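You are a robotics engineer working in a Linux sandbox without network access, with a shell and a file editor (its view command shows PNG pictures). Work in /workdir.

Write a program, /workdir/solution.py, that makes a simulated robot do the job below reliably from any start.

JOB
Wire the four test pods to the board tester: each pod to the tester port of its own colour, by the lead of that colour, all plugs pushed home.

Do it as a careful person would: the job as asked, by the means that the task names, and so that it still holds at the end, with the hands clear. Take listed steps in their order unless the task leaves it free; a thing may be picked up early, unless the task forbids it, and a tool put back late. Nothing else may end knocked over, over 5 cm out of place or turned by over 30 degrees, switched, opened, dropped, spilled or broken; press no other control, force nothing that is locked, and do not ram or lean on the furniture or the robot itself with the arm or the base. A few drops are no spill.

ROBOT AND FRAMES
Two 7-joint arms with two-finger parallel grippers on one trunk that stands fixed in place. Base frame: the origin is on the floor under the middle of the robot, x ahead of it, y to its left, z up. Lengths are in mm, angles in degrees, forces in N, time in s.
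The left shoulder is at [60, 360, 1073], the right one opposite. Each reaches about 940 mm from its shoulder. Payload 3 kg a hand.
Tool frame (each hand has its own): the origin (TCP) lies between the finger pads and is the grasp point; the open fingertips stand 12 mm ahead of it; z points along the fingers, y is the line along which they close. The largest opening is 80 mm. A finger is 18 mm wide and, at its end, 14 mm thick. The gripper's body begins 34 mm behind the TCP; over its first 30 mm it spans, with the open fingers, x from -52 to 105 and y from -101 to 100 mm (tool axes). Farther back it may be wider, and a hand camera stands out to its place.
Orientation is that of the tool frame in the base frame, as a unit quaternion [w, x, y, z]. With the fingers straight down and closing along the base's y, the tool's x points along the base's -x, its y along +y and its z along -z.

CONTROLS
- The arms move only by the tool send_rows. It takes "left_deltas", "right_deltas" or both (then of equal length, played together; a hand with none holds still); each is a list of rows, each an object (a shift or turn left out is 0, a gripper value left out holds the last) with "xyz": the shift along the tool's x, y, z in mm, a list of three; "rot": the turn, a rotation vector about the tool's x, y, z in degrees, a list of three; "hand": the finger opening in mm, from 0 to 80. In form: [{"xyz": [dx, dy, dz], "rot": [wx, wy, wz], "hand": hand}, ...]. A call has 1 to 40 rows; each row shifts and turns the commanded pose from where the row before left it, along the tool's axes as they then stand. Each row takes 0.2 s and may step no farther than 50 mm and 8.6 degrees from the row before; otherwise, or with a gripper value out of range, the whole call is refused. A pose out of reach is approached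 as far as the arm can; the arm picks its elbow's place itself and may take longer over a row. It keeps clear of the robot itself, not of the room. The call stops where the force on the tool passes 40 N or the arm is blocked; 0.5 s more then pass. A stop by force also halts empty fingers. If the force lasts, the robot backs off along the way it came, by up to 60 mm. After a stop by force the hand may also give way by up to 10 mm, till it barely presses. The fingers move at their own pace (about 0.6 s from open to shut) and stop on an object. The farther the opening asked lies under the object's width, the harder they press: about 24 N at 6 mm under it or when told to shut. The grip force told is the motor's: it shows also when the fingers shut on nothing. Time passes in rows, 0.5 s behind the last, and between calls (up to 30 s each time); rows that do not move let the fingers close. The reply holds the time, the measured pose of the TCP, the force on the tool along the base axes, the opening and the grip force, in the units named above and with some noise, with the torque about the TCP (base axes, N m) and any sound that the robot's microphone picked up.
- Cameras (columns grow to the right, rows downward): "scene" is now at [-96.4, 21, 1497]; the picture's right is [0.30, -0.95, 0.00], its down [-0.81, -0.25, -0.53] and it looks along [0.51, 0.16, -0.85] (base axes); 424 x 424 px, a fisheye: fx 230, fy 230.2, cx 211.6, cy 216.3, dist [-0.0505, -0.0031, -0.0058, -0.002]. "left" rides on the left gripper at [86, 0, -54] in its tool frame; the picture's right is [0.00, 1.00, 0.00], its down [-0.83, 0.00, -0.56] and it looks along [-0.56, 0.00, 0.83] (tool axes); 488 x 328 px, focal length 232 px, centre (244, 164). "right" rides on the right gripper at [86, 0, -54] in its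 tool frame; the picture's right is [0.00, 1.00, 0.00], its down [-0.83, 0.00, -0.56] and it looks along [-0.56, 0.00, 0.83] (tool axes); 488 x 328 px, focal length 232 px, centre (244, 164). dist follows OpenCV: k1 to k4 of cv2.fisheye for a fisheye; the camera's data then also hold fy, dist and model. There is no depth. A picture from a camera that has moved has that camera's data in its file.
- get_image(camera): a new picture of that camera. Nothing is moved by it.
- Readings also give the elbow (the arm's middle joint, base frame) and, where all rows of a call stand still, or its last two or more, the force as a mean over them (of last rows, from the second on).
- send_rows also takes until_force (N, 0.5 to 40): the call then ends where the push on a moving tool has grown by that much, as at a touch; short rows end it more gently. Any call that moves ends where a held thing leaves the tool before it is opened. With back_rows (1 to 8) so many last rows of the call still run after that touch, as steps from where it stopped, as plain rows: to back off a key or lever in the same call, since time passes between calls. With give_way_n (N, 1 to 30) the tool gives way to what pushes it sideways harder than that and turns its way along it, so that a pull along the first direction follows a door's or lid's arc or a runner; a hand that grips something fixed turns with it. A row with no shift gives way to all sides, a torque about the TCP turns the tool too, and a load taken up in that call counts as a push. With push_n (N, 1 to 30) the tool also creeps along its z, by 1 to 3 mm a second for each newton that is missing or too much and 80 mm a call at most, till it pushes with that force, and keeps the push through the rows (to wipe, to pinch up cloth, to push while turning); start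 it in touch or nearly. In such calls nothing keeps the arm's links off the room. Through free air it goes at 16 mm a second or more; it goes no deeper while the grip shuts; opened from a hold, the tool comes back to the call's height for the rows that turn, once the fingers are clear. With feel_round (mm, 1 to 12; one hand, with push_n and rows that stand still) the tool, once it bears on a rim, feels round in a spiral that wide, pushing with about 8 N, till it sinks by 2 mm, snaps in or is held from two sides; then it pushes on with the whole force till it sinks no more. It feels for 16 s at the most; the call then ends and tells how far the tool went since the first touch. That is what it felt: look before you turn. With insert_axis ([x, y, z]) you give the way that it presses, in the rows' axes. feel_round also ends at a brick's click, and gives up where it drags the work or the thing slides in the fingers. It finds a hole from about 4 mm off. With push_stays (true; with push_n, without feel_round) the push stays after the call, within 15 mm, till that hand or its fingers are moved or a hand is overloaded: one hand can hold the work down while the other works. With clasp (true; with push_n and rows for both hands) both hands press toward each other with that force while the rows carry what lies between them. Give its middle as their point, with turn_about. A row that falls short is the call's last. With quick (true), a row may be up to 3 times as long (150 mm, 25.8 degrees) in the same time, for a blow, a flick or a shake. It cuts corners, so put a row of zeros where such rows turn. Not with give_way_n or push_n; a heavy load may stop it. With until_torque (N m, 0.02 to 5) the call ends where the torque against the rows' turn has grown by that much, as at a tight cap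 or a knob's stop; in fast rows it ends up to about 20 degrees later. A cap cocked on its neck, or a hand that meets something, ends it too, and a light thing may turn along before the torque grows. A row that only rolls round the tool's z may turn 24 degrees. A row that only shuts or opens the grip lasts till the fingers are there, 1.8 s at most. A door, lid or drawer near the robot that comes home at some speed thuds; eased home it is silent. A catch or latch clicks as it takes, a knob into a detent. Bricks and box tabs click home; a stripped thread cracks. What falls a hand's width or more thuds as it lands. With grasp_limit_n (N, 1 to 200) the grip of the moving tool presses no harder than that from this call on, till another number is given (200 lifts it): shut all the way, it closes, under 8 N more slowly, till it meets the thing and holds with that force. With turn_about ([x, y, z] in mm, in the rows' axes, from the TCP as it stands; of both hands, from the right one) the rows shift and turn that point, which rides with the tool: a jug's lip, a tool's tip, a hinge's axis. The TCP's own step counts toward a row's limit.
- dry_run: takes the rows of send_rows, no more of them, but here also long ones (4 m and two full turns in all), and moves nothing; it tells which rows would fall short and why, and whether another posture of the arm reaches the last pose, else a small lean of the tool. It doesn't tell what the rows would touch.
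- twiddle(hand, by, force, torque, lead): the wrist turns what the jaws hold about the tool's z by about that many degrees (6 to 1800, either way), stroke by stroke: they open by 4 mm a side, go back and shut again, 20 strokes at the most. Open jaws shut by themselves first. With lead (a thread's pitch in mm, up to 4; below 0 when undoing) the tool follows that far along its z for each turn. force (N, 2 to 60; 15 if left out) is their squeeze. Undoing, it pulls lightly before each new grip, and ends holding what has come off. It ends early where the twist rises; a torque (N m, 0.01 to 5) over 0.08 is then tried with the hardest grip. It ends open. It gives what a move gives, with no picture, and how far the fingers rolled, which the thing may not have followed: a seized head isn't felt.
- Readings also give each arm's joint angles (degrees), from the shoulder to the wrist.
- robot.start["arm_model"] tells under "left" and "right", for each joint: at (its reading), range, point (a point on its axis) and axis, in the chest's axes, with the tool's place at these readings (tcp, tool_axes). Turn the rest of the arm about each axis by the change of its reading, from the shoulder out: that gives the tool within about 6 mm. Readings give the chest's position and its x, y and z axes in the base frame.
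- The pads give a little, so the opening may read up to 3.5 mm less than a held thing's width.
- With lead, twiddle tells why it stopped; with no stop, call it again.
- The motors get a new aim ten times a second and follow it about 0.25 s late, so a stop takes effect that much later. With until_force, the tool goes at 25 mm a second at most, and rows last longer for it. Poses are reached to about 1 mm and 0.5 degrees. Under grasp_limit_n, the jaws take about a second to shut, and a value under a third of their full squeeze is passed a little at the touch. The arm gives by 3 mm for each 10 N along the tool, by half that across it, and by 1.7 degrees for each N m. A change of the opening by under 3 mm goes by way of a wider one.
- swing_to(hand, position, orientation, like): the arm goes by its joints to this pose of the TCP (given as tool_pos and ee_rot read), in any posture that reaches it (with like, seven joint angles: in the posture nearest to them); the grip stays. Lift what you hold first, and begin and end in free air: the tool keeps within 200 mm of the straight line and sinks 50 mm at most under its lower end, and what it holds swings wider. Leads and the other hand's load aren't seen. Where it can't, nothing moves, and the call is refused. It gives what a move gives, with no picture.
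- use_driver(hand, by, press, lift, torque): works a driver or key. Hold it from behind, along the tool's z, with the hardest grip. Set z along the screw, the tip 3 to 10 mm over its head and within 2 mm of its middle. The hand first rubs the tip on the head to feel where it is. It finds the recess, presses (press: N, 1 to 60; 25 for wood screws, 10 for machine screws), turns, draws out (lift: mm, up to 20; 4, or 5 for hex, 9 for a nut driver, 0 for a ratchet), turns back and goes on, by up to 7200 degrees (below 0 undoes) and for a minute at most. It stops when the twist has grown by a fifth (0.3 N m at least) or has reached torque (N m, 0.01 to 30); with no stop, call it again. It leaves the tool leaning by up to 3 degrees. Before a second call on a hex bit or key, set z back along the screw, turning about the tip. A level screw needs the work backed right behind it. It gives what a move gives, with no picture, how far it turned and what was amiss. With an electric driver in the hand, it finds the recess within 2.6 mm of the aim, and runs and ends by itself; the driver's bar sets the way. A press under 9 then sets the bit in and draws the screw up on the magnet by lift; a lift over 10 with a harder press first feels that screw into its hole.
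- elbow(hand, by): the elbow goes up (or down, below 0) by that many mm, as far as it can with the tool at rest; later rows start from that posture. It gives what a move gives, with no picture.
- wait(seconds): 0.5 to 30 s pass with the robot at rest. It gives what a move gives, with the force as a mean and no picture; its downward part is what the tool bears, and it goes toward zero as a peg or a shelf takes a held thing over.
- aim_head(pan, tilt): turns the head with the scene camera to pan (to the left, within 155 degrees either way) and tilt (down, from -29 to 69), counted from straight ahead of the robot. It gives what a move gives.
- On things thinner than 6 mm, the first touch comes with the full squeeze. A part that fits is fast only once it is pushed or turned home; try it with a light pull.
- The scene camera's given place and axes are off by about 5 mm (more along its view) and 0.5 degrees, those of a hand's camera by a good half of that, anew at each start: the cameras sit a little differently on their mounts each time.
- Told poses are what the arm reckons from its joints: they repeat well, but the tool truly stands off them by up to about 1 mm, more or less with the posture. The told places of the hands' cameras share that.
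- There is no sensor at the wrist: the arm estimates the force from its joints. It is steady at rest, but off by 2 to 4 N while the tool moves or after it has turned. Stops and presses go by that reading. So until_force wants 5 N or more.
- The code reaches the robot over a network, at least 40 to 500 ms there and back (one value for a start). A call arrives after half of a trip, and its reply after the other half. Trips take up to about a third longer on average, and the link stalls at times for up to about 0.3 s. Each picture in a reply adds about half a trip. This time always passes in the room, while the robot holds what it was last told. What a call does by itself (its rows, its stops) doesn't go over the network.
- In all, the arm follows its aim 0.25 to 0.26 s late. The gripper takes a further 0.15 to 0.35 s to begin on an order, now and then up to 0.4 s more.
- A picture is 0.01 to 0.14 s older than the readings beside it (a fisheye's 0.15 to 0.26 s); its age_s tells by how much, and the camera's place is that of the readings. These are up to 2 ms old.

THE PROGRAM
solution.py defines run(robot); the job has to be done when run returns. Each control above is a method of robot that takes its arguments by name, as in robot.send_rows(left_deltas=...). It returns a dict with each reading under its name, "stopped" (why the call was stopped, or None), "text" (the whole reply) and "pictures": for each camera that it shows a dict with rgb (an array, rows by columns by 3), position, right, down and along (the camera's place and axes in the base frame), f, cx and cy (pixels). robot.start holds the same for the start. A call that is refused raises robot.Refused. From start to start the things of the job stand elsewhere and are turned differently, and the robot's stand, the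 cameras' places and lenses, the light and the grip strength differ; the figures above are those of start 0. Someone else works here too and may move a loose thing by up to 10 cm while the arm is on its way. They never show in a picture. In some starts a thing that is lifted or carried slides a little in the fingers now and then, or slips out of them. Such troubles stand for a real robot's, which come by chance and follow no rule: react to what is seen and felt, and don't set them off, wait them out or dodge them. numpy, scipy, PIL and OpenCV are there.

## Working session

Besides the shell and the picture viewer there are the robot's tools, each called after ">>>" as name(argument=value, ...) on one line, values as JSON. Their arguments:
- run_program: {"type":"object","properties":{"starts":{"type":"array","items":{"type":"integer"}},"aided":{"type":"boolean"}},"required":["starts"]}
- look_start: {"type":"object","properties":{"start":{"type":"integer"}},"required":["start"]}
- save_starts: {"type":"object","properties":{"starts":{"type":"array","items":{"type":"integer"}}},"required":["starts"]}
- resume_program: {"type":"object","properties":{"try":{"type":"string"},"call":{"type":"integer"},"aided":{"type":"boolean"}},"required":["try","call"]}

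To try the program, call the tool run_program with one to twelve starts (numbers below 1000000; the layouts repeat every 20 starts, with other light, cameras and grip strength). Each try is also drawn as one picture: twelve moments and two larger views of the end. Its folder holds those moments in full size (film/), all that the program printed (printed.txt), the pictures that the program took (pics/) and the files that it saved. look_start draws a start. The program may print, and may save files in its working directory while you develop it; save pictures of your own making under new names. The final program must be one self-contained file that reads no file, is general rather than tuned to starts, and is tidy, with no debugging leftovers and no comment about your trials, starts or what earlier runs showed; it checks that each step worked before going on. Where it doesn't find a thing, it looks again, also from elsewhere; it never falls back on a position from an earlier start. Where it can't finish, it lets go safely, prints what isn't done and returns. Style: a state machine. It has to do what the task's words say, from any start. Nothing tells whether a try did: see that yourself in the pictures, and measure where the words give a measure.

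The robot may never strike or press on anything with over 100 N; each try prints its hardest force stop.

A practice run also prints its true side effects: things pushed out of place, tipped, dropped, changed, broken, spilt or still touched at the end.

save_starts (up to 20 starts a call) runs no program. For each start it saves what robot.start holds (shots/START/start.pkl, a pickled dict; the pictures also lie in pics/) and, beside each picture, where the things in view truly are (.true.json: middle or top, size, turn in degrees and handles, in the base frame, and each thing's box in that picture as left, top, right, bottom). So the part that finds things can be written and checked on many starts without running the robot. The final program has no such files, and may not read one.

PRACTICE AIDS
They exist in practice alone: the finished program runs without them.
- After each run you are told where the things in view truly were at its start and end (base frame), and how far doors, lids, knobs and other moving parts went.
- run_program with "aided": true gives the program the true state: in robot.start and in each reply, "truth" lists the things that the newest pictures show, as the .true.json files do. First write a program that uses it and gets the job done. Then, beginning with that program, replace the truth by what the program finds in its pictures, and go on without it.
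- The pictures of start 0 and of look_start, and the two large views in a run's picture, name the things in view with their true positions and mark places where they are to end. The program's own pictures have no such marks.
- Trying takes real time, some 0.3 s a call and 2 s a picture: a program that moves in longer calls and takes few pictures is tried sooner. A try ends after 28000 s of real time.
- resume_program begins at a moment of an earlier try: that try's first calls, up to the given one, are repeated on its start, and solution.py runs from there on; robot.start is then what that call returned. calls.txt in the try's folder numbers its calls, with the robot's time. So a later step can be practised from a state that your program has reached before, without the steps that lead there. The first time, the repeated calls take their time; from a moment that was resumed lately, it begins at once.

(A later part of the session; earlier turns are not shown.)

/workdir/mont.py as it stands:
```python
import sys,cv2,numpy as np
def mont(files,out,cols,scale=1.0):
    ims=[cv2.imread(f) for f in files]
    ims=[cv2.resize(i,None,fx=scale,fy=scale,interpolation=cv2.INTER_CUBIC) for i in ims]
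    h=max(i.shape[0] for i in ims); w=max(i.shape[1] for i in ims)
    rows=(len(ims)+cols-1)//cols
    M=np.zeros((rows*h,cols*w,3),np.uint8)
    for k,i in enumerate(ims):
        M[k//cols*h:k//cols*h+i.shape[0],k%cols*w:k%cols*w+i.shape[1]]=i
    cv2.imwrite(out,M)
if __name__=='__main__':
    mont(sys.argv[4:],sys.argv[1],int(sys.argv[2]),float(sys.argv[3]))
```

```bash
cd /workdir && cat src/a_geom.py src/e_arm.py src/f_grips.py
```

```text
"""Wires four test pods to a board tester with the leads of their colours.

The right hand does the work. It finds the sockets and calibrates its camera on
them, takes each plug off the bench with the fingers leaning, turns it upright
and pushes it home. Lengths are in mm, angles in degrees, forces in N.
"""
import enum
import itertools
from dataclasses import dataclass, field

import cv2
import numpy as np
from scipy import ndimage, sparse
from scipy.optimize import least_squares
from scipy.sparse import csgraph
from scipy.spatial import cKDTree
from scipy.spatial.transform import Rotation

UP = np.array([0.0, 0.0, 1.0])
COLOURS = ("red", "yellow", "blue", "white")


# ---------------------------------------------------------------- geometry

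def unit(v):
    v = np.asarray(v, float)
    return v / (np.linalg.norm(v, axis=-1, keepdims=True) + 1e-12)


def level(v):
    """The horizontal direction of a vector."""
    return unit([v[0], v[1], 0.0])


def at_height(p, z):
    return np.array([p[0], p[1], z], float)


def turn(axis, degrees):
    return Rotation.from_rotvec(unit(axis) * np.radians(degrees)).as_matrix()


def angle_between(a, b):
    return np.degrees(np.arccos(np.clip(unit(a) @ unit(b), -1.0, 1.0)))


@dataclass
class Pose:
    """A frame: its origin p and its axes, the columns of R."""
    p: np.ndarray
    R: np.ndarray

    def __matmul__(self, other):
        return Pose(self.p + self.R @ other.p, self.R @ other.R)

    def inverse(self):
        return Pose(-self.R.T @ self.p, self.R.T)

    def to_world(self, points):
        return np.asarray(points, float) @ self.R.T + self.p

    def to_local(self, points):
        return (np.asarray(points, float) - self.p) @ self.R

    def shifted(self, by):
        return Pose(self.p + by, self.R)

    def gap(self, other):
        """The distance and the angle to another pose."""
        angle = Rotation.from_matrix(self.R.T @ other.R).magnitude()
        return float(np.linalg.norm(self.p - other.p)), float(np.degrees(angle))

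    def toward(self, other, share):
        spin = Rotation.from_matrix(self.R.T @ other.R).as_rotvec()
        return Pose(self.p + (other.p - self.p) * share,
                    self.R @ Rotation.from_rotvec(spin * share).as_matrix())


def small_move(x):
    """The pose given by a shift (mm) and a rotation vector (degrees)."""
    return Pose(np.array(x[:3], float), Rotation.from_rotvec(np.radians(x[3:6])).as_matrix())


def leaning(heading, lean, roll=0.0):
    """Tool axes with the camera's side toward `heading`. The fingers point down,
    leaning toward `heading` by `lean`; `roll` turns all that about `heading`."""
    s, c = np.sin(np.radians(lean)), np.cos(np.radians(lean))
    x, z = heading * c + UP * s, heading * s - UP * c
    return turn(heading, roll) @ np.stack([x, np.cross(z, x), z], axis=1)


class View:
    """A picture of the hand's camera, with that camera's told place."""

    def __init__(self, picture):
        self.rgb = np.asarray(picture["rgb"], np.float32)
        self.f = float(picture["f"])
        self.middle = np.array([picture["cx"], picture["cy"]], float) - 0.5
        axes = np.stack([picture["right"], picture["down"], picture["along"]], axis=1)
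        self.told = Pose(np.array(picture["position"], float), Rotation.from_matrix(axes).as_matrix())
        self.camera = self.told
        self.tool = None
        self.opening = 80.0

    def correct(self, mount):
        self.camera = self.told @ mount

    def project(self, points):
        q = self.camera.to_local(points)
        return self.middle + self.f * q[..., :2] / np.maximum(q[..., 2:], 1e-3)

    def rays(self, pixels):
        q = (np.asarray(pixels, float) - self.middle) / self.f
        return np.concatenate([q, np.ones_like(q[..., :1])], axis=-1) @ self.camera.R.T

    def on_plane(self, pixels, z):
        rays = self.rays(pixels)
        return self.camera.p + rays * ((z - self.camera.p[2]) / rays[..., 2:])

    def holds(self, pixels, border=2):
        rows, columns = self.rgb.shape[:2]
        x, y = pixels[..., 0], pixels[..., 1]
        return (x > border) & (x < columns - 1 - border) & (y > border) & (y < rows - 1 - border)


def sample(image, pixels):
    """Image values at a two-dimensional array of pixel positions."""
    pixels = np.clip(pixels, -1e4, 1e4).astype(np.float32)
    return cv2.remap(image, pixels[..., 0], pixels[..., 1], cv2.INTER_LINEAR)


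# ---------------------------------------------------------------- the arm

SHOULDER = np.array([60.0, -360.0, 1073.0])
STRETCH = 708.0


class Setback(Exception):
    """A step has not worked."""


def in_reach(tool):
    """Whether the wrist stays near enough to the shoulder."""
    flange = tool.to_world([0.0, 0.0, -207.0])
    inward = tool.R @ unit((SHOULDER - flange) @ tool.R * [1, 1, 0])
    return np.linalg.norm(flange + 88.0 * inward - SHOULDER) < STRETCH


def swivel(tool):
    """The heading of the camera's side, counted on from the wrist's end stop."""
    arm, heading = tool.p - SHOULDER, np.cross(UP, tool.R[:, 1])
    stop = np.degrees(np.arctan2(arm[1], arm[0])) + 45.0
    return (np.degrees(np.arctan2(heading[1], heading[0])) - stop) % 360.0 + stop


def glide(start, goals, step, spin):
    """Rows that lead through the goals in straight lines, never turning across the end stop."""
    rows, last = [], start
    for goal in goals:
        swing = swivel(goal) - swivel(start)
        unswung = Pose(goal.p, turn(UP, -swing) @ goal.R)
        distance, tilt = start.gap(unswung)
        count = int(np.ceil(max(distance / step, (abs(swing) + tilt) / spin, 1.0)))
        for share in np.arange(1, count + 1) / count:
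            pose = start.toward(unswung, share)
            pose = Pose(pose.p, turn(UP, swing * share) @ pose.R)
            delta, last = last.inverse() @ pose, pose
            rows.append({"xyz": delta.p.tolist(), "rot": Rotation.from_matrix(delta.R).as_rotvec(degrees=True).tolist()})
        start = goal
    return rows


def tool_pose(reply, hand):
    return Pose(np.array(reply[f"{hand}_tool_pos"], float),
                Rotation.from_quat(np.roll(reply[f"{hand}_ee_rot"], -1)).as_matrix())


class Arm:
    """The right arm with its gripper and camera."""

    def __init__(self, robot):
        self.robot = robot
        self.reply = robot.start
        self.aim = self.pose
        self.camera = self.pose.inverse() @ View(robot.start["pictures"]["right"]).told
        self.mount = ORIGIN
        self.gains = np.ones(3, np.float32)

    @property
    def pose(self):
        return tool_pose(self.reply, "right")

    @property
    def opening(self):
        return self.reply["right_width"]

    def send(self, rows, goal, **options):
        """Plays rows that end at `goal`. Returns why they ended early, or None."""
        for first in range(0, len(rows), 40):
            self.reply = self.robot.send_rows(right_deltas=rows[first:first + 40], **options)
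            short = [key for key in self.reply if "out of reach" in key]
            if self.reply["stopped"] or short:
                self.aim = self.pose
                return self.reply["stopped"] or short[0]
        self.aim = goal
        return None

    def move(self, *goals, step=40.0, spin=8.0, opening=None):
        """Goes through free air. A miss means that the robot aims elsewhere, and is made up for."""
        for _ in range(2):
            rows = glide(self.aim, goals, step, spin) + [{}]
            if opening is not None:
                rows[0]["hand"] = opening
            why = self.send(rows, goals[-1])
            if why:
                raise Setback(f"a move ended early: {why}")
            if self.pose.gap(self.aim)[0] < 4.0 or np.linalg.norm(self.reply["right_contact_force"]) > 7.0:
                return
            self.aim, goals = self.pose, goals[-1:]

    def touch(self, goal, force):
        """Creeps to `goal`, allowing for the arm's present lag. Returns whether something was met."""
        start, goal = self.aim, goal.shifted(self.aim.p - self.pose.p)
        met = self.send(glide(start, [goal], 4.0, 4.0) + [{}], goal, until_force=force) is not None
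        if met:
            way = goal.p - start.p
            self.aim = start.toward(goal, (self.pose.p - start.p) @ way / (way @ way + 1e-9))
        return met

    def grip(self, opening, force=200.0):
        self.send([{"hand": opening}, {}], self.aim, grasp_limit_n=force)

    def reaches(self, *goals):
        if not all(in_reach(goal) for goal in goals):
            return False
        reply = self.robot.dry_run(right_deltas=glide(self.aim, goals, 200.0, 40.0))
        return not any("fall short" in key for key in reply)

    def look(self):
        view = View(self.robot.get_image(camera="right")["pictures"]["right"])
        view.tool, view.opening = view.told @ self.camera.inverse(), self.opening
        view.rgb *= self.gains
        view.correct(self.mount)
        return view

    def look_from(self, place, axes):
        """A picture with the camera at `place`, or as near to it as the arm reaches."""
        tool = Pose(place - axes @ self.camera.p, axes)
        while not in_reach(tool):
            tool = tool.shifted(10.0 * level(SHOULDER - tool.p))
        self.send(glide(self.aim, [tool], 45.0, 8.0) + [{}, {}], tool)
        return self.look()


# ---------------------------------------------------------------- grips and room for the hand

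PICK_LEAN = 50.0
CAGE = 25.0
SNUG = 19.6
PLUG_WIDTH = 16.1
SEATED_AXES = np.stack([-UP, [1.0, 0.0, 0.0], [0.0, -1.0, 0.0]], axis=1)

HAND = np.concatenate([Box.between(ORIGIN, low, high).skin(7.0) for low, high in (
    ((-28, -100, -105), (28, 100, -37)), ((-52, -20, -84), (-28, 20, -48)),
    ((28, -25, -95), (100, 25, -54)), ((-45, -45, -210), (45, 45, -105)))])
FINGER = np.concatenate([Box.between(ORIGIN, low, high).skin(4.0) for low, high in (
    ((-9, 0, -12), (9, 14, 12.3)), ((-11, 4, -24), (11, 21, -12)), ((-12, 8, -37), (12, 26, -24)))])


def finger_points(tool, opening):
    finger = FINGER + [0.0, opening / 2, 0.0]
    return tool.to_world(np.concatenate([finger, finger * [1, -1, 1]]))


def seated_pose(rig, socket):
    return rig @ Pose(SOCKETS[socket] + UP * BODY[0], SEATED_AXES)


def rig_boxes(rig):
    """The plate, the tester, the pods with the boards behind them, and all that stands beyond."""
    spans = [((-PLATE[0], PLATE[1], 0), (PLATE[0], 80, 7)), ((-76, -13, 0), (76, 80, 28)),
             ((-215, 18, 0), (215, 80, 40)), ((-900, 150, 0), (900, 600, 200))]
    spans += [((x - 26, -16, 0), (x + 26, 80, 22)) for x in SOCKETS[abs(SOCKETS[:, 0]) > 100, 0]]
    return [Box.between(rig, low, high) for low, high in spans]


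class Room:
    """What the hand must not touch: the bench, the rig, and seated and loose plugs."""

    def __init__(self, rig, seated, loose):
        self.bench = rig.p[2]
        self.boxes = rig_boxes(rig)
        self.boxes += [Box.between(seated_pose(rig, socket), (-40, -9, -6), (14, 9, 6)) for socket in seated]
        self.boxes += [Box.between(plug, (-20, -8.5, -5.5), (20, 8.5, 5.5)) for plug in loose]

    def clearance(self, points):
        return min(box.distance(points).min() for box in self.boxes)

    def admits(self, tool, opening, margin=3.0):
        hand = tool.to_world(HAND)
        return (hand[:, 2].min() > self.bench + margin and self.clearance(hand) > margin
                and self.clearance(finger_points(tool, opening)) > margin - 2.5)


def underside(plug):
    """The height of the lowest point across the middle of a plug's body."""
    return plug.p[2] - abs(plug.R[2, 1:]) @ BODY[1:]


def grip_on(plug, bench, lean, roll=0.0, reverse=False):
    """The tool's pose for gripping a lying plug, with the fingertips just above its underside.
    The camera's side is toward the plug's tip, or toward its tail if `reverse`."""
    ahead, gap = (np.interp(lean, (0.0, 30.0, PICK_LEAN), ends) for ends in ((1.5, -2.0, -5.0), (5.0, 3.8, 1.2)))
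    axes = leaning(level(plug.R[:, 0]) * (-1 if reverse else 1), lean, roll)
    drop = -finger_points(Pose(np.zeros(3), axes), PLUG_WIDTH)[:, 2].min()
    floor = max(bench, underside(plug) - 1.5)
    tool = Pose(at_height(plug.to_world([ahead, 0, 0]), floor + gap + drop), axes)
    return tool.shifted(axes[:, 1] * ((plug.p - tool.p) @ axes[:, 1]))


def squared(held):
    """A plug's pose in the tool's frame once the pads have straightened it."""
    x, y = unit(held.R[:, 0] * [1, 0, 1]), np.array([0.0, -1.0, 0.0])
    return Pose(held.p, np.stack([x, y, np.cross(x, y)], axis=1))


def lies_flat(plug):
    return abs(plug.R[2, 2]) > np.cos(np.radians(28.0))


def staging_places(plug, colour, plan, anchor):
    """Poses in which the plug might be laid down in front of the rig, the best first.
    `anchor` is where its other end is plugged in, or None."""
    rig, options = plan.rig, []
    footprint = np.array([[x, y, 0.0] for x in range(-24, 25, 4) for y in range(-22, 23, 4) if abs(y) < 12 or abs(x + 4) < 12])
    here, heading = rig.to_local(plug.p) * [1, 1, 0], level(plug.R[:, 0])
    for dx, dy, swing in itertools.product(range(-200, 201, 20), range(-160, 81, 10), range(-120, 121, 15)):
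        spot, cost = here + [dx, dy, 0.0], np.hypot(dx, dy) + (0.8 + abs(swing) / 100) * abs(swing)
        if cost > 320 or not (-225 < spot[0] < 300 and -195 < spot[1] < -90):
            continue
        place = lying(rig.to_world(spot), turn(UP, swing) @ heading)
        if anchor is not None:
            away = (place.p - anchor) * [1, 1, 0]
            if not 190 < np.linalg.norm(away) < 250 or angle_between(away, place.R[:, 0]) > 30:
                continue
        if place.R[:, 0] @ rig.R[:, 1] < 0.35:
            options.append((cost + 500.0 * plan.clutter(colour, place.to_world(footprint)), place))
    return [place for _, place in sorted(options, key=lambda option: option[0])]
```

```bash
cd /workdir && cat src/b_rig.py src/c_plug.py
```

```text
# ---------------------------------------------------------------- the rig

# Sockets in the rig's frame: x along the row, y away from the robot, z up from the bench.
SOCKETS = np.array([[x, 0.0, 22.0] if abs(x) > 100 else [x, 9.0, 28.0]
                    for x in (-190.0, -132.0, -48.0, -16.0, 16.0, 48.0, 132.0, 190.0)])
SLOT = (12.8, 5.4)


def dark_spots(view):
    """Small dark spots that are bright all round: what sockets look like from afar."""
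    value = cv2.GaussianBlur(view.rgb.max(axis=2), (0, 0), 0.7)
    closed = cv2.morphologyEx(value, cv2.MORPH_CLOSE, cv2.getStructuringElement(cv2.MORPH_ELLIPSE, (9, 9)))
    depth = cv2.GaussianBlur((closed - value) / (closed + 30.0), (0, 0), 1.0)
    rows, columns = np.nonzero((depth == ndimage.maximum_filter(depth, 7)) & (depth > 0.1))
    spots = np.stack([columns, rows], axis=1).astype(float)
    if len(spots) == 0:
        return spots
    angles = np.linspace(0, 2 * np.pi, 16, endpoint=False)
    ring = sample(value, spots[:, None] + 6.5 * np.stack([np.cos(angles), np.sin(angles)], axis=1))
    rise = (np.quantile(ring, 0.1, axis=1) - value[rows, columns]) / (np.median(ring, axis=1) + 30.0)
    best = np.argsort(-rise)[:30]
    return spots[best[rise[best] > 0.1]]


def find_rig(view):
    """The rig's frame from the pattern of its sockets in one picture, or None."""
    spots = dark_spots(view)
    rays = view.rays(spots) if len(spots) else np.zeros((0, 3))
    spots, rays = spots[rays[:, 2] < -0.3], rays[rays[:, 2] < -0.3]
    if len(spots) < 6:
        return None
    slopes = rays / -rays[:, 2:]
    tree = cKDTree(spots)
    best = (0.0, None, None)
    for (i, j), (a, b) in itertools.product(itertools.product((0, 1), (6, 7)),
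                                            itertools.permutations(range(len(spots)), 2)):
        drop = (SOCKETS[j, 0] - SOCKETS[i, 0]) / np.linalg.norm(slopes[b] - slopes[a])
        along = unit(slopes[b] - slopes[a])
        axes = np.stack([along, np.cross(UP, along), UP], axis=1)
        rig = Pose(view.camera.p + drop * slopes[a] - axes @ SOCKETS[i], axes)
        if not 200 < drop < 800 or rig.p[:2] @ axes[:2, 1] < 0:
            continue
        miss, nearest = tree.query(view.project(rig.to_world(SOCKETS)))
        score = np.clip(1 - (miss / 3.0) ** 2, 0, 1).sum()
        if score > best[0]:
            best = (score, rig, (miss < 3.0, spots[nearest]))
    score, rig, match = best
    if score < 5.0:
        return None
    found, pixels = match

    def moved(x):
        return rig @ small_move([*x[:3], 0, 0, x[3]])

    fit = least_squares(lambda x: (view.project(moved(x).to_world(SOCKETS)) - pixels)[found].ravel(), np.zeros(4))
    return moved(fit.x)


def find_slot(view, guess, axes, reach):
    """The pixel of the middle of the slot that lies within `reach` of `guess`, or None."""
    step, half = 0.25, np.array([10.0, 6.5])
    sight = unit(view.camera.p - guess)
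    blur = 0.8 * np.linalg.norm(view.camera.p - guess) / view.f
    if sight[2] < 0.25:
        return None
    xs, ys = (np.arange(-h - reach, h + reach + step / 2, step) for h in half)
    pixels = view.project(guess + xs[None, :, None] * axes[:, 0] + ys[:, None, None] * axes[:, 1])
    if not view.holds(pixels).all():
        return None
    patch = sample(view.rgb.max(axis=2), pixels)
    tx, ty = (np.arange(-h, h + step / 2, step) for h in half)
    slot = (abs(tx)[None, :] < SLOT[0] / 2) & (abs(ty)[:, None] < SLOT[1] / 2)
    template = cv2.GaussianBlur(1 - slot.astype(np.float32), (0, 0), blur / step)
    match = cv2.matchTemplate(patch, template, cv2.TM_CCOEFF_NORMED)
    row, column = np.unravel_index(match.argmax(), match.shape)
    if match[row, column] < 0.8 or not (0 < row < match.shape[0] - 1 and 0 < column < match.shape[1] - 1):
        return None

    def peak(a, b, c):
        return 0.5 * (a - c) / min(a - 2 * b + c, -1e-9)

    dx = (column + peak(*match[row, column - 1:column + 2])) * step - reach
    dy = (row + peak(*match[row - 1:row + 2, column])) * step - reach
    return view.project(guess + dx * axes[:, 0] + dy * axes[:, 1])


def calibrate(views, rig):
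    """Fits the rig's frame and the error of the camera's mount to the slots in all views.
    Returns the frame, the mount and how often each socket was seen."""
    x = np.zeros(10)

    def unpack(x):
        return rig @ small_move([*x[:3], 0, 0, x[3]]), small_move(x[4:])

    def misses(x):
        frame, mount = unpack(x)
        places, out = frame.to_world(SOCKETS), [x[4:7] / 10.0, x[7:] / 1.0]
        for view, indices, pixels in seen:
            view.correct(mount)
            out.append((view.project(places[indices]) - pixels).ravel())
        return np.concatenate(out)

    for reach in (11.0, 4.0):
        frame, mount = unpack(x)
        seen, counts = [], np.zeros(len(SOCKETS), int)
        for view in views:
            view.correct(mount)
            slots = [find_slot(view, place, frame.R, reach) for place in frame.to_world(SOCKETS)]
            indices = [i for i, slot in enumerate(slots) if slot is not None]
            if indices:
                seen.append((view, indices, np.array([slots[i] for i in indices])))
                counts[indices] += 1
        x = least_squares(misses, x, loss="soft_l1", f_scale=0.5).x
    spread = float(np.median(abs(misses(x))))
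    frame, mount = unpack(x)
    for view in views:
        view.correct(mount)
    return frame, mount, counts, spread


# ---------------------------------------------------------------- shapes

@dataclass
class Box:
    pose: Pose
    half: np.ndarray

    @staticmethod
    def between(frame, low, high):
        low, high = np.array(low, float), np.array(high, float)
        return Box(frame @ Pose((low + high) / 2, np.eye(3)), abs(high - low) / 2)

    def distance(self, points):
        """The distance of points from the box, below 0 inside it."""
        q = abs(self.pose.to_local(points)) - self.half
        return np.linalg.norm(np.maximum(q, 0), axis=-1) + np.minimum(q.max(axis=-1), 0)

    def hides(self, eye, points):
        """Whether the box stands between the eye and each point."""
        start = self.pose.to_local(eye)
        way = self.pose.to_local(points) - start + 1e-9
        a, b = (-self.half - start) / way, (self.half - start) / way
        enter, leave = np.minimum(a, b).max(axis=-1), np.maximum(a, b).min(axis=-1)
        return (enter < leave) & (enter < 1) & (leave > 0)

    def skin(self, step):
        """Points on the surface."""
        grids = [np.linspace(-h, h, int(np.ceil(2 * h / step)) + 1) for h in self.half]
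        q = np.stack(np.meshgrid(*grids), axis=-1).reshape(-1, 3)
        return self.pose.to_world(q[(abs(q) >= self.half - 1e-6).any(axis=1)])


ORIGIN = Pose(np.zeros(3), np.eye(3))

# A plug's frame lies in the middle of its body: x toward the tip, y across its width.
BODY = np.array([14.0, 8.5, 5.5])
ROUNDING = 1.2
TIP = Box.between(ORIGIN, (14.0, -6.0, -2.25), (23.0, 6.0, 2.25))
TIP_END = np.array([23.0, 0.0, 0.0])
TAIL_END = np.array([-24.0, 0.0, 0.0])
SLEEVE_RADII = (3.6, 2.5)


def finger_boxes(tool, opening):
    """The fingers as a camera sees them."""
    boxes = []
    for side in (-1, 1):
        inner = opening / 2 + 0.8
        for near, far, reach, z0, z1 in ((0, 15, 10.5, -10.5, 10.5), (5, 21, 12, -20, -9), (9, 27, 13, -40, -20)):
            boxes.append(Box.between(tool, (-reach, side * (inner + near), z0), (reach, side * (inner + far), z1)))
    return boxes


def visible(view, points):
    free = view.holds(view.project(points)) & (view.camera.to_local(points)[..., 2] > 10)
    for box in finger_boxes(view.tool, view.opening):
        free &= ~box.hides(view.camera.p, points)
    return free


# ---------------------------------------------------------------- colours

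def ramp(x, low, high):
    return np.clip((x - low) / (high - low), 0.0, 1.0)


def likeness(rgb, colour):
    """From 0 to 1, how well white-balanced pixels fit a colour, whatever their brightness."""
    r, g, b = np.moveaxis(np.log(rgb + 8.0), -1, 0)
    if colour == "red":
        return ramp(r - np.maximum(g, b), 0.15, 0.45) * ramp(g - b, 0.45, 0.25)
    if colour == "yellow":
        return ramp(np.minimum(r, g) - b, 0.15, 0.4) * ramp(r - g, -0.2, -0.08) * ramp(r - g, 0.55, 0.35)
    if colour == "blue":
        return ramp(b - g, 0.03, 0.25) * ramp(b - r, 0.15, 0.4)
    return ramp(g - r, 0.3, 0.14) * ramp(r - g, 0.25, 0.12) * ramp(abs(b - (r + g) / 2), 0.32, 0.18)


def surround(view, place, axes):
    """The colour of the patch round a socket."""
    offsets = np.array([[x, y, 0.0] for x in (-10, -5, 0, 5, 10) for y in (-9, 9)]) @ axes.T
    if not visible(view, place + offsets).all() or unit(view.camera.p - place)[2] < 0.5:
        return None
    return np.median(sample(view.rgb, view.project(place + offsets)[None])[0], axis=0)


def read_colours(views, rig):
    """The colour of each socket, and the gains that make the white ones neutral."""
    patches = []
    for place in rig.to_world(SOCKETS):
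        seen = [c for c in (surround(view, place, rig.R) for view in views) if c is not None]
        if not seen:
            return None, None
        seen.sort(key=lambda c: c.min())
        patches.append(np.median(seen[:max(1, len(seen) // 2)], axis=0))
    patches = np.array(patches)
    white = patches[np.argsort(patches.max(axis=1) / (patches.min(axis=1) + 8))[:2]].mean(axis=0)
    gains = (white.mean() / white).astype(np.float32)
    names = [max(COLOURS, key=lambda colour: likeness(patch * gains, colour)) for patch in patches]
    on_tester = abs(SOCKETS[:, 0]) < 100
    for group in (on_tester, ~on_tester):
        if sorted(np.array(names)[group]) != sorted(COLOURS):
            return None, None
    return names, gains


# ---------------------------------------------------------------- a plug's pose

def box_edges(half, rounding, eye):
    """Points on the edges of a rounded box that face the eye (in the box's frame).
    Yields them with the edge's direction, the outward direction and whether it is outline."""
    for axis in range(3):
        i, j = (axis + 1) % 3, (axis + 2) % 3
        length = half[axis] - rounding - 0.8
        for si, sj in itertools.product((-1, 1), repeat=2):
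            facing = (si * eye[i] > half[i] - rounding, sj * eye[j] > half[j] - rounding)
            if not any(facing):
                continue
            points = np.zeros((max(2, int(length)), 3))
            points[:, axis] = np.linspace(-length, length, len(points))
            points[:, i], points[:, j] = si * (half[i] - rounding), sj * (half[j] - rounding)
            along, out = np.eye(3)[axis], unit(si * np.eye(3)[i] + sj * np.eye(3)[j])
            if not all(facing):
                side = unit(np.cross(along, eye - points[0]))
                out = side * np.sign(side @ out)
            yield points + rounding * out, along, out, not all(facing)


def plug_edges(eye):
    """The edge points of a plug that an eye (in the plug's frame) sees: places, directions,
    outward directions and kinds (0: coloured outline, 1: fold in the body, 2: metal tip)."""
    body, core = Box(ORIGIN, BODY + 0.3), Box.between(ORIGIN, (-24, -4.2, -4.2), (-14.5, 4.2, 4.2))
    blade = Box(TIP.pose, TIP.half + [-0.4, 0.8, 0.8])
    parts = []
    for points, along, out, outline in box_edges(BODY, ROUNDING, eye):
        beyond = points + 60 * unit(points - eye)
        keep = ~core.hides(eye, beyond) & ~blade.hides(eye, points)
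        parts.append((points[keep], along, out, 0 if outline else 1))
    for points, along, out, outline in box_edges(TIP.half, 0.3, eye - TIP.pose.p):
        points = points + TIP.pose.p
        if outline:
            parts.append((points[~body.hides(eye, points) & (points[:, 0] > 15) & ((points[:, 0] < 20.5) | (along[0] == 0))], along, out, 2))
    for sign in (-1, 1):
        out = sign * unit(np.cross([1.0, 0, 0], eye))
        share = np.linspace(0.2, 0.9, 4)[:, None]
        points = [-BODY[0], 0, 0] + share * [-10.0, 0, 0] + out * (SLEEVE_RADII[0] + share * np.diff(SLEEVE_RADII))
        parts.append((points[~body.hides(eye, points + 60 * unit(points - eye))], np.array([1.0, 0, 0]), out, 0))
    counts = [len(part[0]) for part in parts]
    return (np.concatenate([part[0] for part in parts]),
            *(np.repeat([part[k] for part in parts], counts, axis=0) for k in (1, 2, 3)))


EDGE_STEPS = np.arange(-12.0, 12.01, 0.25)


def edge_evidence(view, plug, colour):
    """For the plug's edge points in one view: how strongly an edge shows at each step along
    their normals, and how a small move of the plug shifts them along these normals."""
    points, along, out, kinds = plug_edges(plug.to_local(view.camera.p))
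    keep = visible(view, plug.to_world(points))
    if keep.sum() < 8:
        return None
    points, along, out, kinds = points[keep], along[keep], out[keep], kinds[keep]
    pixels = view.project(plug.to_world(points))
    tangent = view.project(plug.to_world(points + along)) - pixels
    normal = unit(tangent[:, ::-1] * [1, -1])
    normal *= np.where(((view.project(plug.to_world(points + out)) - pixels) * normal).sum(1) < 0, -1, 1)[:, None]
    line = pixels[:, None] + EDGE_STEPS[None, :, None] * normal[:, None]
    rgb = np.mean([sample(view.rgb, line + k * tangent[:, None]) for k in (-0.7, 0, 0.7)], axis=0)
    rgb = ndimage.gaussian_filter1d(rgb, 2.0, axis=1)
    strength = np.linalg.norm(np.gradient(rgb, axis=1), axis=2) * 4
    own = likeness(rgb, colour)
    inside, outside = (ndimage.shift(own, (0, k), order=0, mode="nearest") for k in (7, -7))
    gate = np.where(kinds[:, None] == 0, (0.1 + 0.9 * inside) * (1 - (0.4 if colour == "white" else 0.75) * outside),
                    np.where(kinds[:, None] == 1, 0.5 * inside * outside, 0.6))
    scale = 0.08 * (np.median(rgb[kinds == 0, len(EDGE_STEPS) // 2 - 8].max(axis=1)) if (kinds == 0).any() else 100) + 2
    peaks = strength >= ndimage.maximum_filter1d(strength, 3, axis=1)
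    evidence = np.where(peaks, gate * strength ** 2 / (strength ** 2 + scale ** 2), 0.0)
    slopes = np.stack([((view.project((plug @ small_move(0.1 * step)).to_world(points)) - pixels) * normal).sum(1) / 0.1
                       for step in np.eye(6)], axis=1)
    return evidence, slopes, kinds, view.f / np.linalg.norm(plug.p - view.camera.p)


def fit_plug(views, guess, colour, slack, reach=3.0):
    """Draws the plug's model onto the edges in the views, starting within `reach` of them.
    `slack` tells how far it may stray from the guess: along, then about its own axes.
    Returns the pose and the share of its outline that was found."""
    plug, found = guess, 0.0
    for width in (reach, reach * 0.7, reach * 0.5, reach * 0.35, 0.6, 0.4, 0.3):
        offset = guess.inverse() @ plug
        strayed = np.concatenate([offset.p, np.degrees(Rotation.from_matrix(offset.R).as_rotvec())])
        rows, aims, outline = [np.diag(1 / np.array(slack, float))], [-strayed / slack], []
        for view in views:
            result = edge_evidence(view, plug, colour)
            if result is None:
                continue
            evidence, slopes, kinds, pixels_per_mm = result
            sigma = max(width * pixels_per_mm, 0.7)
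            weights = evidence * np.exp(-0.5 * (EDGE_STEPS / sigma) ** 2)
            total = weights.sum(axis=1)
            trust = np.sqrt(np.minimum(total, 1.0)) / (1.5 * sigma)
            rows.append(slopes * trust[:, None])
            aims.append(weights @ EDGE_STEPS / (total + 1e-9) * trust)
            outline.append(np.minimum(total / np.where(kinds == 2, 0.6, 1.0), 1.0)[kinds != 1])
        if not outline:
            return guess, 0.0
        plug = plug @ small_move(np.linalg.lstsq(np.vstack(rows), np.concatenate(aims), rcond=None)[0])
        found = float(np.concatenate(outline).mean())
    return plug, found


def lying(place, heading, on_edge=False):
    """The pose of a plug that lies on the bench at `place`, flat or on its narrow side."""
    axes = np.stack([heading, np.cross(UP, heading), UP], axis=1)
    return Pose(place + UP * BODY[1 if on_edge else 2], axes @ turn([1, 0, 0], 90 if on_edge else 0))
```

```bash
cd /workdir && cat src/d_bench.py hooks.py rl.py pp.py; ls runs | tail -20
```

```text
# ---------------------------------------------------------------- the bench from above

class Plan:
    """The bench round the rig as seen from above, put together from several views."""
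    STEP = 1.25
    X, Y = np.arange(-380.0, 480.0, STEP), np.arange(-280.0, 120.0, STEP)

    def __init__(self, views, rig, height):
        local = np.stack([*np.meshgrid(self.X, self.Y), np.full((len(self.Y), len(self.X)), height)], axis=-1)
        self.rig, self.points = rig, rig.to_world(local)
        self.on_rig = (abs(local[..., 0]) < PLATE[0] + 3) & (local[..., 1] > PLATE[1] - 3)
        self.rgb = np.zeros(local.shape, np.float32)
        nearest = np.full(local.shape[:2], np.inf)
        for view in views:
            distance = np.linalg.norm(self.points - view.camera.p, axis=-1)
            coarse = visible(view, self.points[::4, ::4]).astype(np.uint8)
            free = cv2.resize(cv2.erode(coarse, np.ones((3, 3))), distance.shape[::-1], interpolation=cv2.INTER_NEAREST) > 0
            better = free & (distance < nearest)
            self.rgb[better] = sample(view.rgb, view.project(self.points))[better]
            nearest[better] = distance[better]
        self.seen = np.isfinite(nearest)
        self.maps = {colour: self.colour_map(colour) for colour in COLOURS}
        self.others = {colour: np.max([self.maps[other] for other in COLOURS if other != colour], axis=0).astype(np.float32)
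                       for colour in COLOURS}

    def colour_map(self, colour):
        rgb = cv2.GaussianBlur(self.rgb, (0, 0), 0.6)
        score = likeness(rgb, colour)
        if colour == "white":
            red = np.where(self.seen, rgb[..., 0], 255)
            ground = cv2.morphologyEx(red, cv2.MORPH_OPEN, np.ones((27, 27), np.uint8))
            score = score * ramp((red + 8) / (ground + 8), 1.2, 1.6)
        return score * (self.seen & ~self.on_rig)

    def cell(self, point):
        return np.unravel_index(np.linalg.norm(self.points[..., :2] - point[:2], axis=-1).argmin(), self.seen.shape)

    def lumps(self, colour):
        """Places and directions of patches of a colour that are about as big as a plug."""
        mask = (self.maps[colour] > 0.45).astype(np.uint8)
        disc = cv2.getStructuringElement(cv2.MORPH_ELLIPSE, (7, 7))
        labels, count = ndimage.label(cv2.morphologyEx(mask, cv2.MORPH_OPEN, disc))
        depth = cv2.distanceTransform(mask, cv2.DIST_L2, 5)
        for label in range(1, count + 1):
            points, inside = self.points[labels == label], depth[labels == label]
            if 150 < len(points) * self.STEP ** 2 < 1800 and inside.max() * self.STEP < 15:
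                middle = np.average(points, axis=0, weights=np.maximum(inside - 0.6 * inside.max(), 0))
                near = points[np.linalg.norm(points - middle, axis=1) < 25]
                yield middle, level(np.linalg.svd(near - near.mean(axis=0), full_matrices=False)[2][0])

    def clutter(self, colour, points):
        """How much of the bench under these points is covered by leads of other colours."""
        local = self.rig.to_local(points)
        return float(sample(self.others[colour], (local[None, :, :2] - [self.X[0], self.Y[0]]) / self.STEP).mean())

    def buried(self, colour, plugs):
        """For what length other leads lie on this one."""
        cells = self.trace(colour, *(plug.to_world(TAIL_END) for plug in plugs))
        return float(np.clip(self.others[colour][cells] - self.maps[colour][cells], 0, 1).sum()) * self.STEP

    def trace(self, colour, start, end):
        """The cells along a lead's cable between two points."""
        cost = (1.0 + 30.0 * (1 - self.maps[colour]) ** 2).ravel()
        index = np.arange(cost.size).reshape(self.seen.shape)
        pairs = [(index[:, :-1], index[:, 1:], 1.0), (index[:-1], index[1:], 1.0),
                 (index[:-1, :-1], index[1:, 1:], 1.41), (index[:-1, 1:], index[1:, :-1], 1.41)]
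        a, b = (np.concatenate([pair[k].ravel() for pair in pairs]) for k in (0, 1))
        length = np.concatenate([np.full(pair[0].size, pair[2]) for pair in pairs])
        graph = sparse.csr_matrix((length * (cost[a] + cost[b]), (a, b)), shape=(cost.size, cost.size))
        before = csgraph.dijkstra(graph, directed=False, indices=index[self.cell(start)], return_predecessors=True)[1]
        path = [index[self.cell(end)]]
        while before[path[-1]] >= 0:
            path.append(before[path[-1]])
        return np.unravel_index(path, self.seen.shape)


PLATE = (226.0, -19.0)
ON_BENCH = (8.0, 8.0, 1.5, 6.0, 5.0, 25.0)


def colour_share(views, plug, colour):
    """How much of the plug's body and sleeve shows the colour."""
    inner = [[x, y, 0.0] for x in (-10, -3, 3, 10) for y in (-3, 3)] + [[x, 0.0, 0.0] for x in (-17, -19, -21, -23)]
    points, shares = plug.to_world(inner), []
    for view in views:
        keep = visible(view, points)
        if keep.any():
            shares.append(likeness(sample(view.rgb, view.project(points[keep])[None])[0], colour))
    return float(np.concatenate(shares).mean()) if shares else 0.0


def best_plug(views, place, direction, colour, bench):
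    """The plug that best explains a coloured patch, and how well it does."""
    best = (None, 0.0)
    for heading, on_edge in itertools.product((direction, -direction), (False, True)):
        guess = lying(at_height(place, bench), heading, on_edge)
        plug, found = fit_plug(views, guess, colour, ON_BENCH)
        score = found * colour_share(views, plug, colour) * (0.92 if on_edge else 1.0)
        if score > best[1]:
            best = (plug, score)
    return best


def find_plugs(views, plan, colour, bench, wanted):
    """The loose plugs of one colour, at most as many as wanted."""
    found = []
    for place, direction in plan.lumps(colour) if wanted else ():
        near = sorted((view for view in views if visible(view, place)), key=lambda view: np.linalg.norm(view.camera.p - place))
        plug, score = best_plug(near[:3], place, direction, colour, bench)
        if score > 0.3:
            found.append((score, plug))
    found.sort(key=lambda item: -item[0])
    return [plug for _, plug in found[:wanted]]


def refit(views, guess, colour, slack, shifts=(0.0,)):
    """The plug near a guess, tried at several shifts along its length, and how well it fits."""
    fits = [fit_plug(views, guess @ small_move([shift, 0, 0, 0, 0, 0]), colour, slack) for shift in shifts]
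    return max(((plug, found * colour_share(views, plug, colour)) for plug, found in fits), key=lambda fit: fit[1])


# ======================= dev hooks
import pickle as _pk, time as _tm, traceback as _tb
class _Rec:
    def __init__(s,r): s._r=r; s.start=r.start; s.Refused=r.Refused; s.log=[]; s.pics=0; s.truth=[]
    def __getattr__(s,n):
        def call(**k):
            o=getattr(s._r,n)(**k)
            s.log.append((n,k,{a:b for a,b in o.items() if a!='pictures'},{c:{a:b for a,b in p.items() if a!='rgb'} for c,p in o['pictures'].items()}))
            if n=='get_image': s.pics+=1; s.truth=o.get('truth',[])
            return o
        return call
_J=[None]
def _r(v,n=1): return np.round(np.asarray(v,float),n).tolist()
def _ypr(P):
    R=_J[0].rig.R.T@P.R; x=R[:,0]; return _r(np.degrees([np.arctan2(x[0],-x[1]),np.arcsin(x[2]),np.arctan2(R[2,1],R[2,2])]),0)
def _pl(P): return f'{_r(_J[0].rig.to_local(P.p))} {_ypr(P)}'
def _err(P,colour):
    c=[t for t in _J[0].robot.truth if t['name']==colour+' plug']
    if not c: return ''
    t=min(c,key=lambda t:np.linalg.norm(np.array(t['centre'])-P.p))
    return f"err{_r((P.to_world([-.5,0,0])-t['centre'])@P.R)} tilt {t['tilt']}"
def _wrap(cls,name,after):
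    f=getattr(cls,name)
    def g(s,*a,**k):
        try: o=f(s,*a,**k)
        except Setback: after(s,None,*a,**k); raise
        after(s,o,*a,**k); return o
    setattr(cls,name,g)
_refit=refit; _S=[]
def refit(*a,**k):
    o=_refit(*a,**k); _S.append(round(o[1],2)); return o
def _sc():
    o=list(_S); _S.clear(); return o
_wrap(Job,'watch',lambda s,o,*a,**k:print(f'   watch p{s.robot.pics}',_sc(),_pl(s.task.plug),_err(s.task.plug,s.task.colour)))
def _cg(s,o):
    h=s.task.held; print(f'   held p{s.robot.pics}',_sc(),'tcp in plug',_r(h.inverse().p),'lean',_r(np.degrees(np.arctan2(h.R[2,0],h.R[0,0]))),'w',s.arm.opening,_err(s.arm.pose@h,s.task.colour))
_wrap(Job,'check_grip',_cg)
_wrap(Job,'sight',lambda s,o,v:print('   aside',_r(s.task.aside,2)))
def _snd(s,o,rows,goal,**k):
    j=_J[0]
    if j.rig is None: return
    if (k and 'grasp_limit_n' not in k) or o or _VERBOSE:
        F=np.array(s.reply['right_contact_force'])@j.rig.R
        print(f'   #{len(j.robot.log)}',list(k),'at',_r(j.rig.to_local(s.pose.p)),'off',_r((s.pose.p-goal.p)@j.rig.R) if goal else '','F',_r(F,0),'w',s.opening,s.reply.get('heard',''),(o or '').replace('it sank and bears again, or is held from two sides; the commanded pose is now the measured one','sank').replace('(right hand): the force on the tool changed by as much as was asked; the commanded pose now l','TOUCH'+' '*99)[:90].strip())
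_wrap(Arm,'send',_snd)
_VERBOSE=False
_step=Job.step
def _st(s,state):
    _J[0]=s; n=_step(s,state); t=s.task
    print(f"{state.name}>{n.name} #{len(s.robot.log)} p{s.robot.pics} t{s.arm.reply['time_s']:.0f}",f'{t.colour} {t.socket} {_pl(t.plug)}' if t and state.name in('CHOOSE','STAGE') else '',_r(s.arm.reply['right_joint angles'],0) if state.name in('TILT','INSERT') else '')
    if state.name=='APPROACH' and t and t.grip and any(t.grip.values()): print('   grip',t.grip)
    if state.name=='CHOOSE' and t: print('   loose',{c:[_r(s.rig.to_local(p.p)[:2],0) for p in v] for c,v in s.loose.items() if v})
    return n
Job.step=_st
_run=run
def run(robot):
    rec=_Rec(robot)
    try: _run(rec)
    finally: _pk.dump((robot.start,rec.log),open('log.pkl','wb'))
import time,sys,glob,pickle,json,os
import numpy as np,cv2
exec(''.join(open(f).read() for f in sorted(glob.glob('/workdir/src/[a-z]_*.py'))))
def r(v,n=1): return np.round(np.asarray(v,float),n).tolist()
class Run:
    def __init__(s,name):
        s.d=glob.glob('/workdir/runs/%s*/'%name)[0] if '_' not in name else '/workdir/runs/%s/'%name
        s.start,s.log=pickle.load(open(s.d+'log.pkl','rb'))
        fs=sorted(f for f in glob.glob(s.d+'pics/*.png') if '/000_' not in f)
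        cam=tool_pose(s.start,'right').inverse()@View(s.start['pictures']['right']).told
        s.v=[None];s.truth=[None];s.call=[None];w=80
        for i,(n,k,o,p) in enumerate(s.log):
            w=o.get('right_width',w)
            if n=='get_image':
                pic=dict(list(p.values())[0]); pic['rgb']=cv2.imread(fs[len(s.v)-1])[:,:,::-1]
                v=View(pic); v.tool=v.told@cam.inverse(); v.opening=w; s.v.append(v); s.truth.append(o.get('truth',[])); s.call.append(i+1)
        c=s.d+'cal.pkl'
        if os.path.exists(c): a=pickle.load(open(c,'rb'))
        else:
            for k in range(1,5):
                rig=find_rig(s.v[k])
                if rig is not None: break
            vs=s.v[k+1:k+1+len(RIG_VIEWS)]; rig,mount,counts,spread=calibrate(vs,rig); names,g=read_colours(vs,rig)
            a=(rig.p,rig.R,mount.p,mount.R,names,g); pickle.dump(a,open(c,'wb'))
        s.rig,s.mount,s.names,s.g=Pose(*a[:2]),Pose(*a[2:4]),a[4],a[5]
        for v in s.v[1:]: v.correct(s.mount); v.rgb*=s.g
    def pl(s,P):
        R=s.rig.R.T@P.R; x=R[:,0]
        return f"{r(s.rig.to_local(P.p))} {r(np.degrees([np.arctan2(x[0],-x[1]),np.arcsin(x[2]),np.arctan2(R[2,1],R[2,2])]),0)}"
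    def true(s,k,colour,near):
        c=[t for t in s.truth[k] if t['name']==colour+' plug']
        return min(c,key=lambda t:np.linalg.norm(np.array(t['centre'])-near)) if c else None
def overlay(view,plugs,centre=None,half=50,scale=5,gain=1.0):
    c=view.project(plugs[0].p if centre is None else centre).round().astype(int)
    M=np.array([[scale,0,-scale*(c[0]-half)+(scale-1)/2],[0,scale,-scale*(c[1]-half)+(scale-1)/2]],float)
    im=cv2.warpAffine((view.rgb*gain).clip(0,255).astype(np.uint8),M,(2*half*scale,)*2,flags=cv2.INTER_CUBIC)
    for P in plugs:
        pts,al,out,kinds=plug_edges(P.to_local(view.camera.p)); W=P.to_world(pts); vis=visible(view,W)
        for q,k,ok in zip(view.project(W),kinds,vis):
            cv2.circle(im,tuple((M@[q[0],q[1],1]).round().astype(int).tolist()),2,[(255,0,255),(0,255,255),(255,128,0)][k] if ok else (90,90,90),-1)
    return im
def show(ims,cols,path='/workdir/v/a.png'):
    h=max(i.shape[0] for i in ims); w=max(i.shape[1] for i in ims); M=np.zeros(((len(ims)+cols-1)//cols*h,cols*w,3),np.uint8)
    for k,i in enumerate(ims): M[k//cols*h:k//cols*h+i.shape[0],k%cols*w:k%cols*w+i.shape[1]]=i
    cv2.imwrite(path,M[:,:,::-1])
def planimg(plan):
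    m=plan.maps
    return np.hstack([plan.rgb.clip(0,255),255*np.stack([m['red']+m['yellow']+m['white'],m['yellow']+m['white'],m['blue']+m['white']],-1).clip(0,1)])[::-1].astype(np.uint8)
import sys,glob
from mont import mont
# pp.py RUN cols scale n n n ...  (program picture numbers)
d=glob.glob('/workdir/runs/%s*/'%sys.argv[1])[0]+'pics/'
fs=sorted(f for f in glob.glob(d+'*.png') if '/000_' not in f)
mont([fs[int(n)-1] for n in sys.argv[4:]],'/workdir/v/a.png',int(sys.argv[2]),float(sys.argv[3]))
009_start8
009_start9
010_start10
010_start11
010_start12
010_start13
010_start14
010_start15
010_start16
010_start17
010_start18
010_start19
011_start0
012_start17
013_start17
014_start17
015_start17
016_start0
016_start17
016_start6
```

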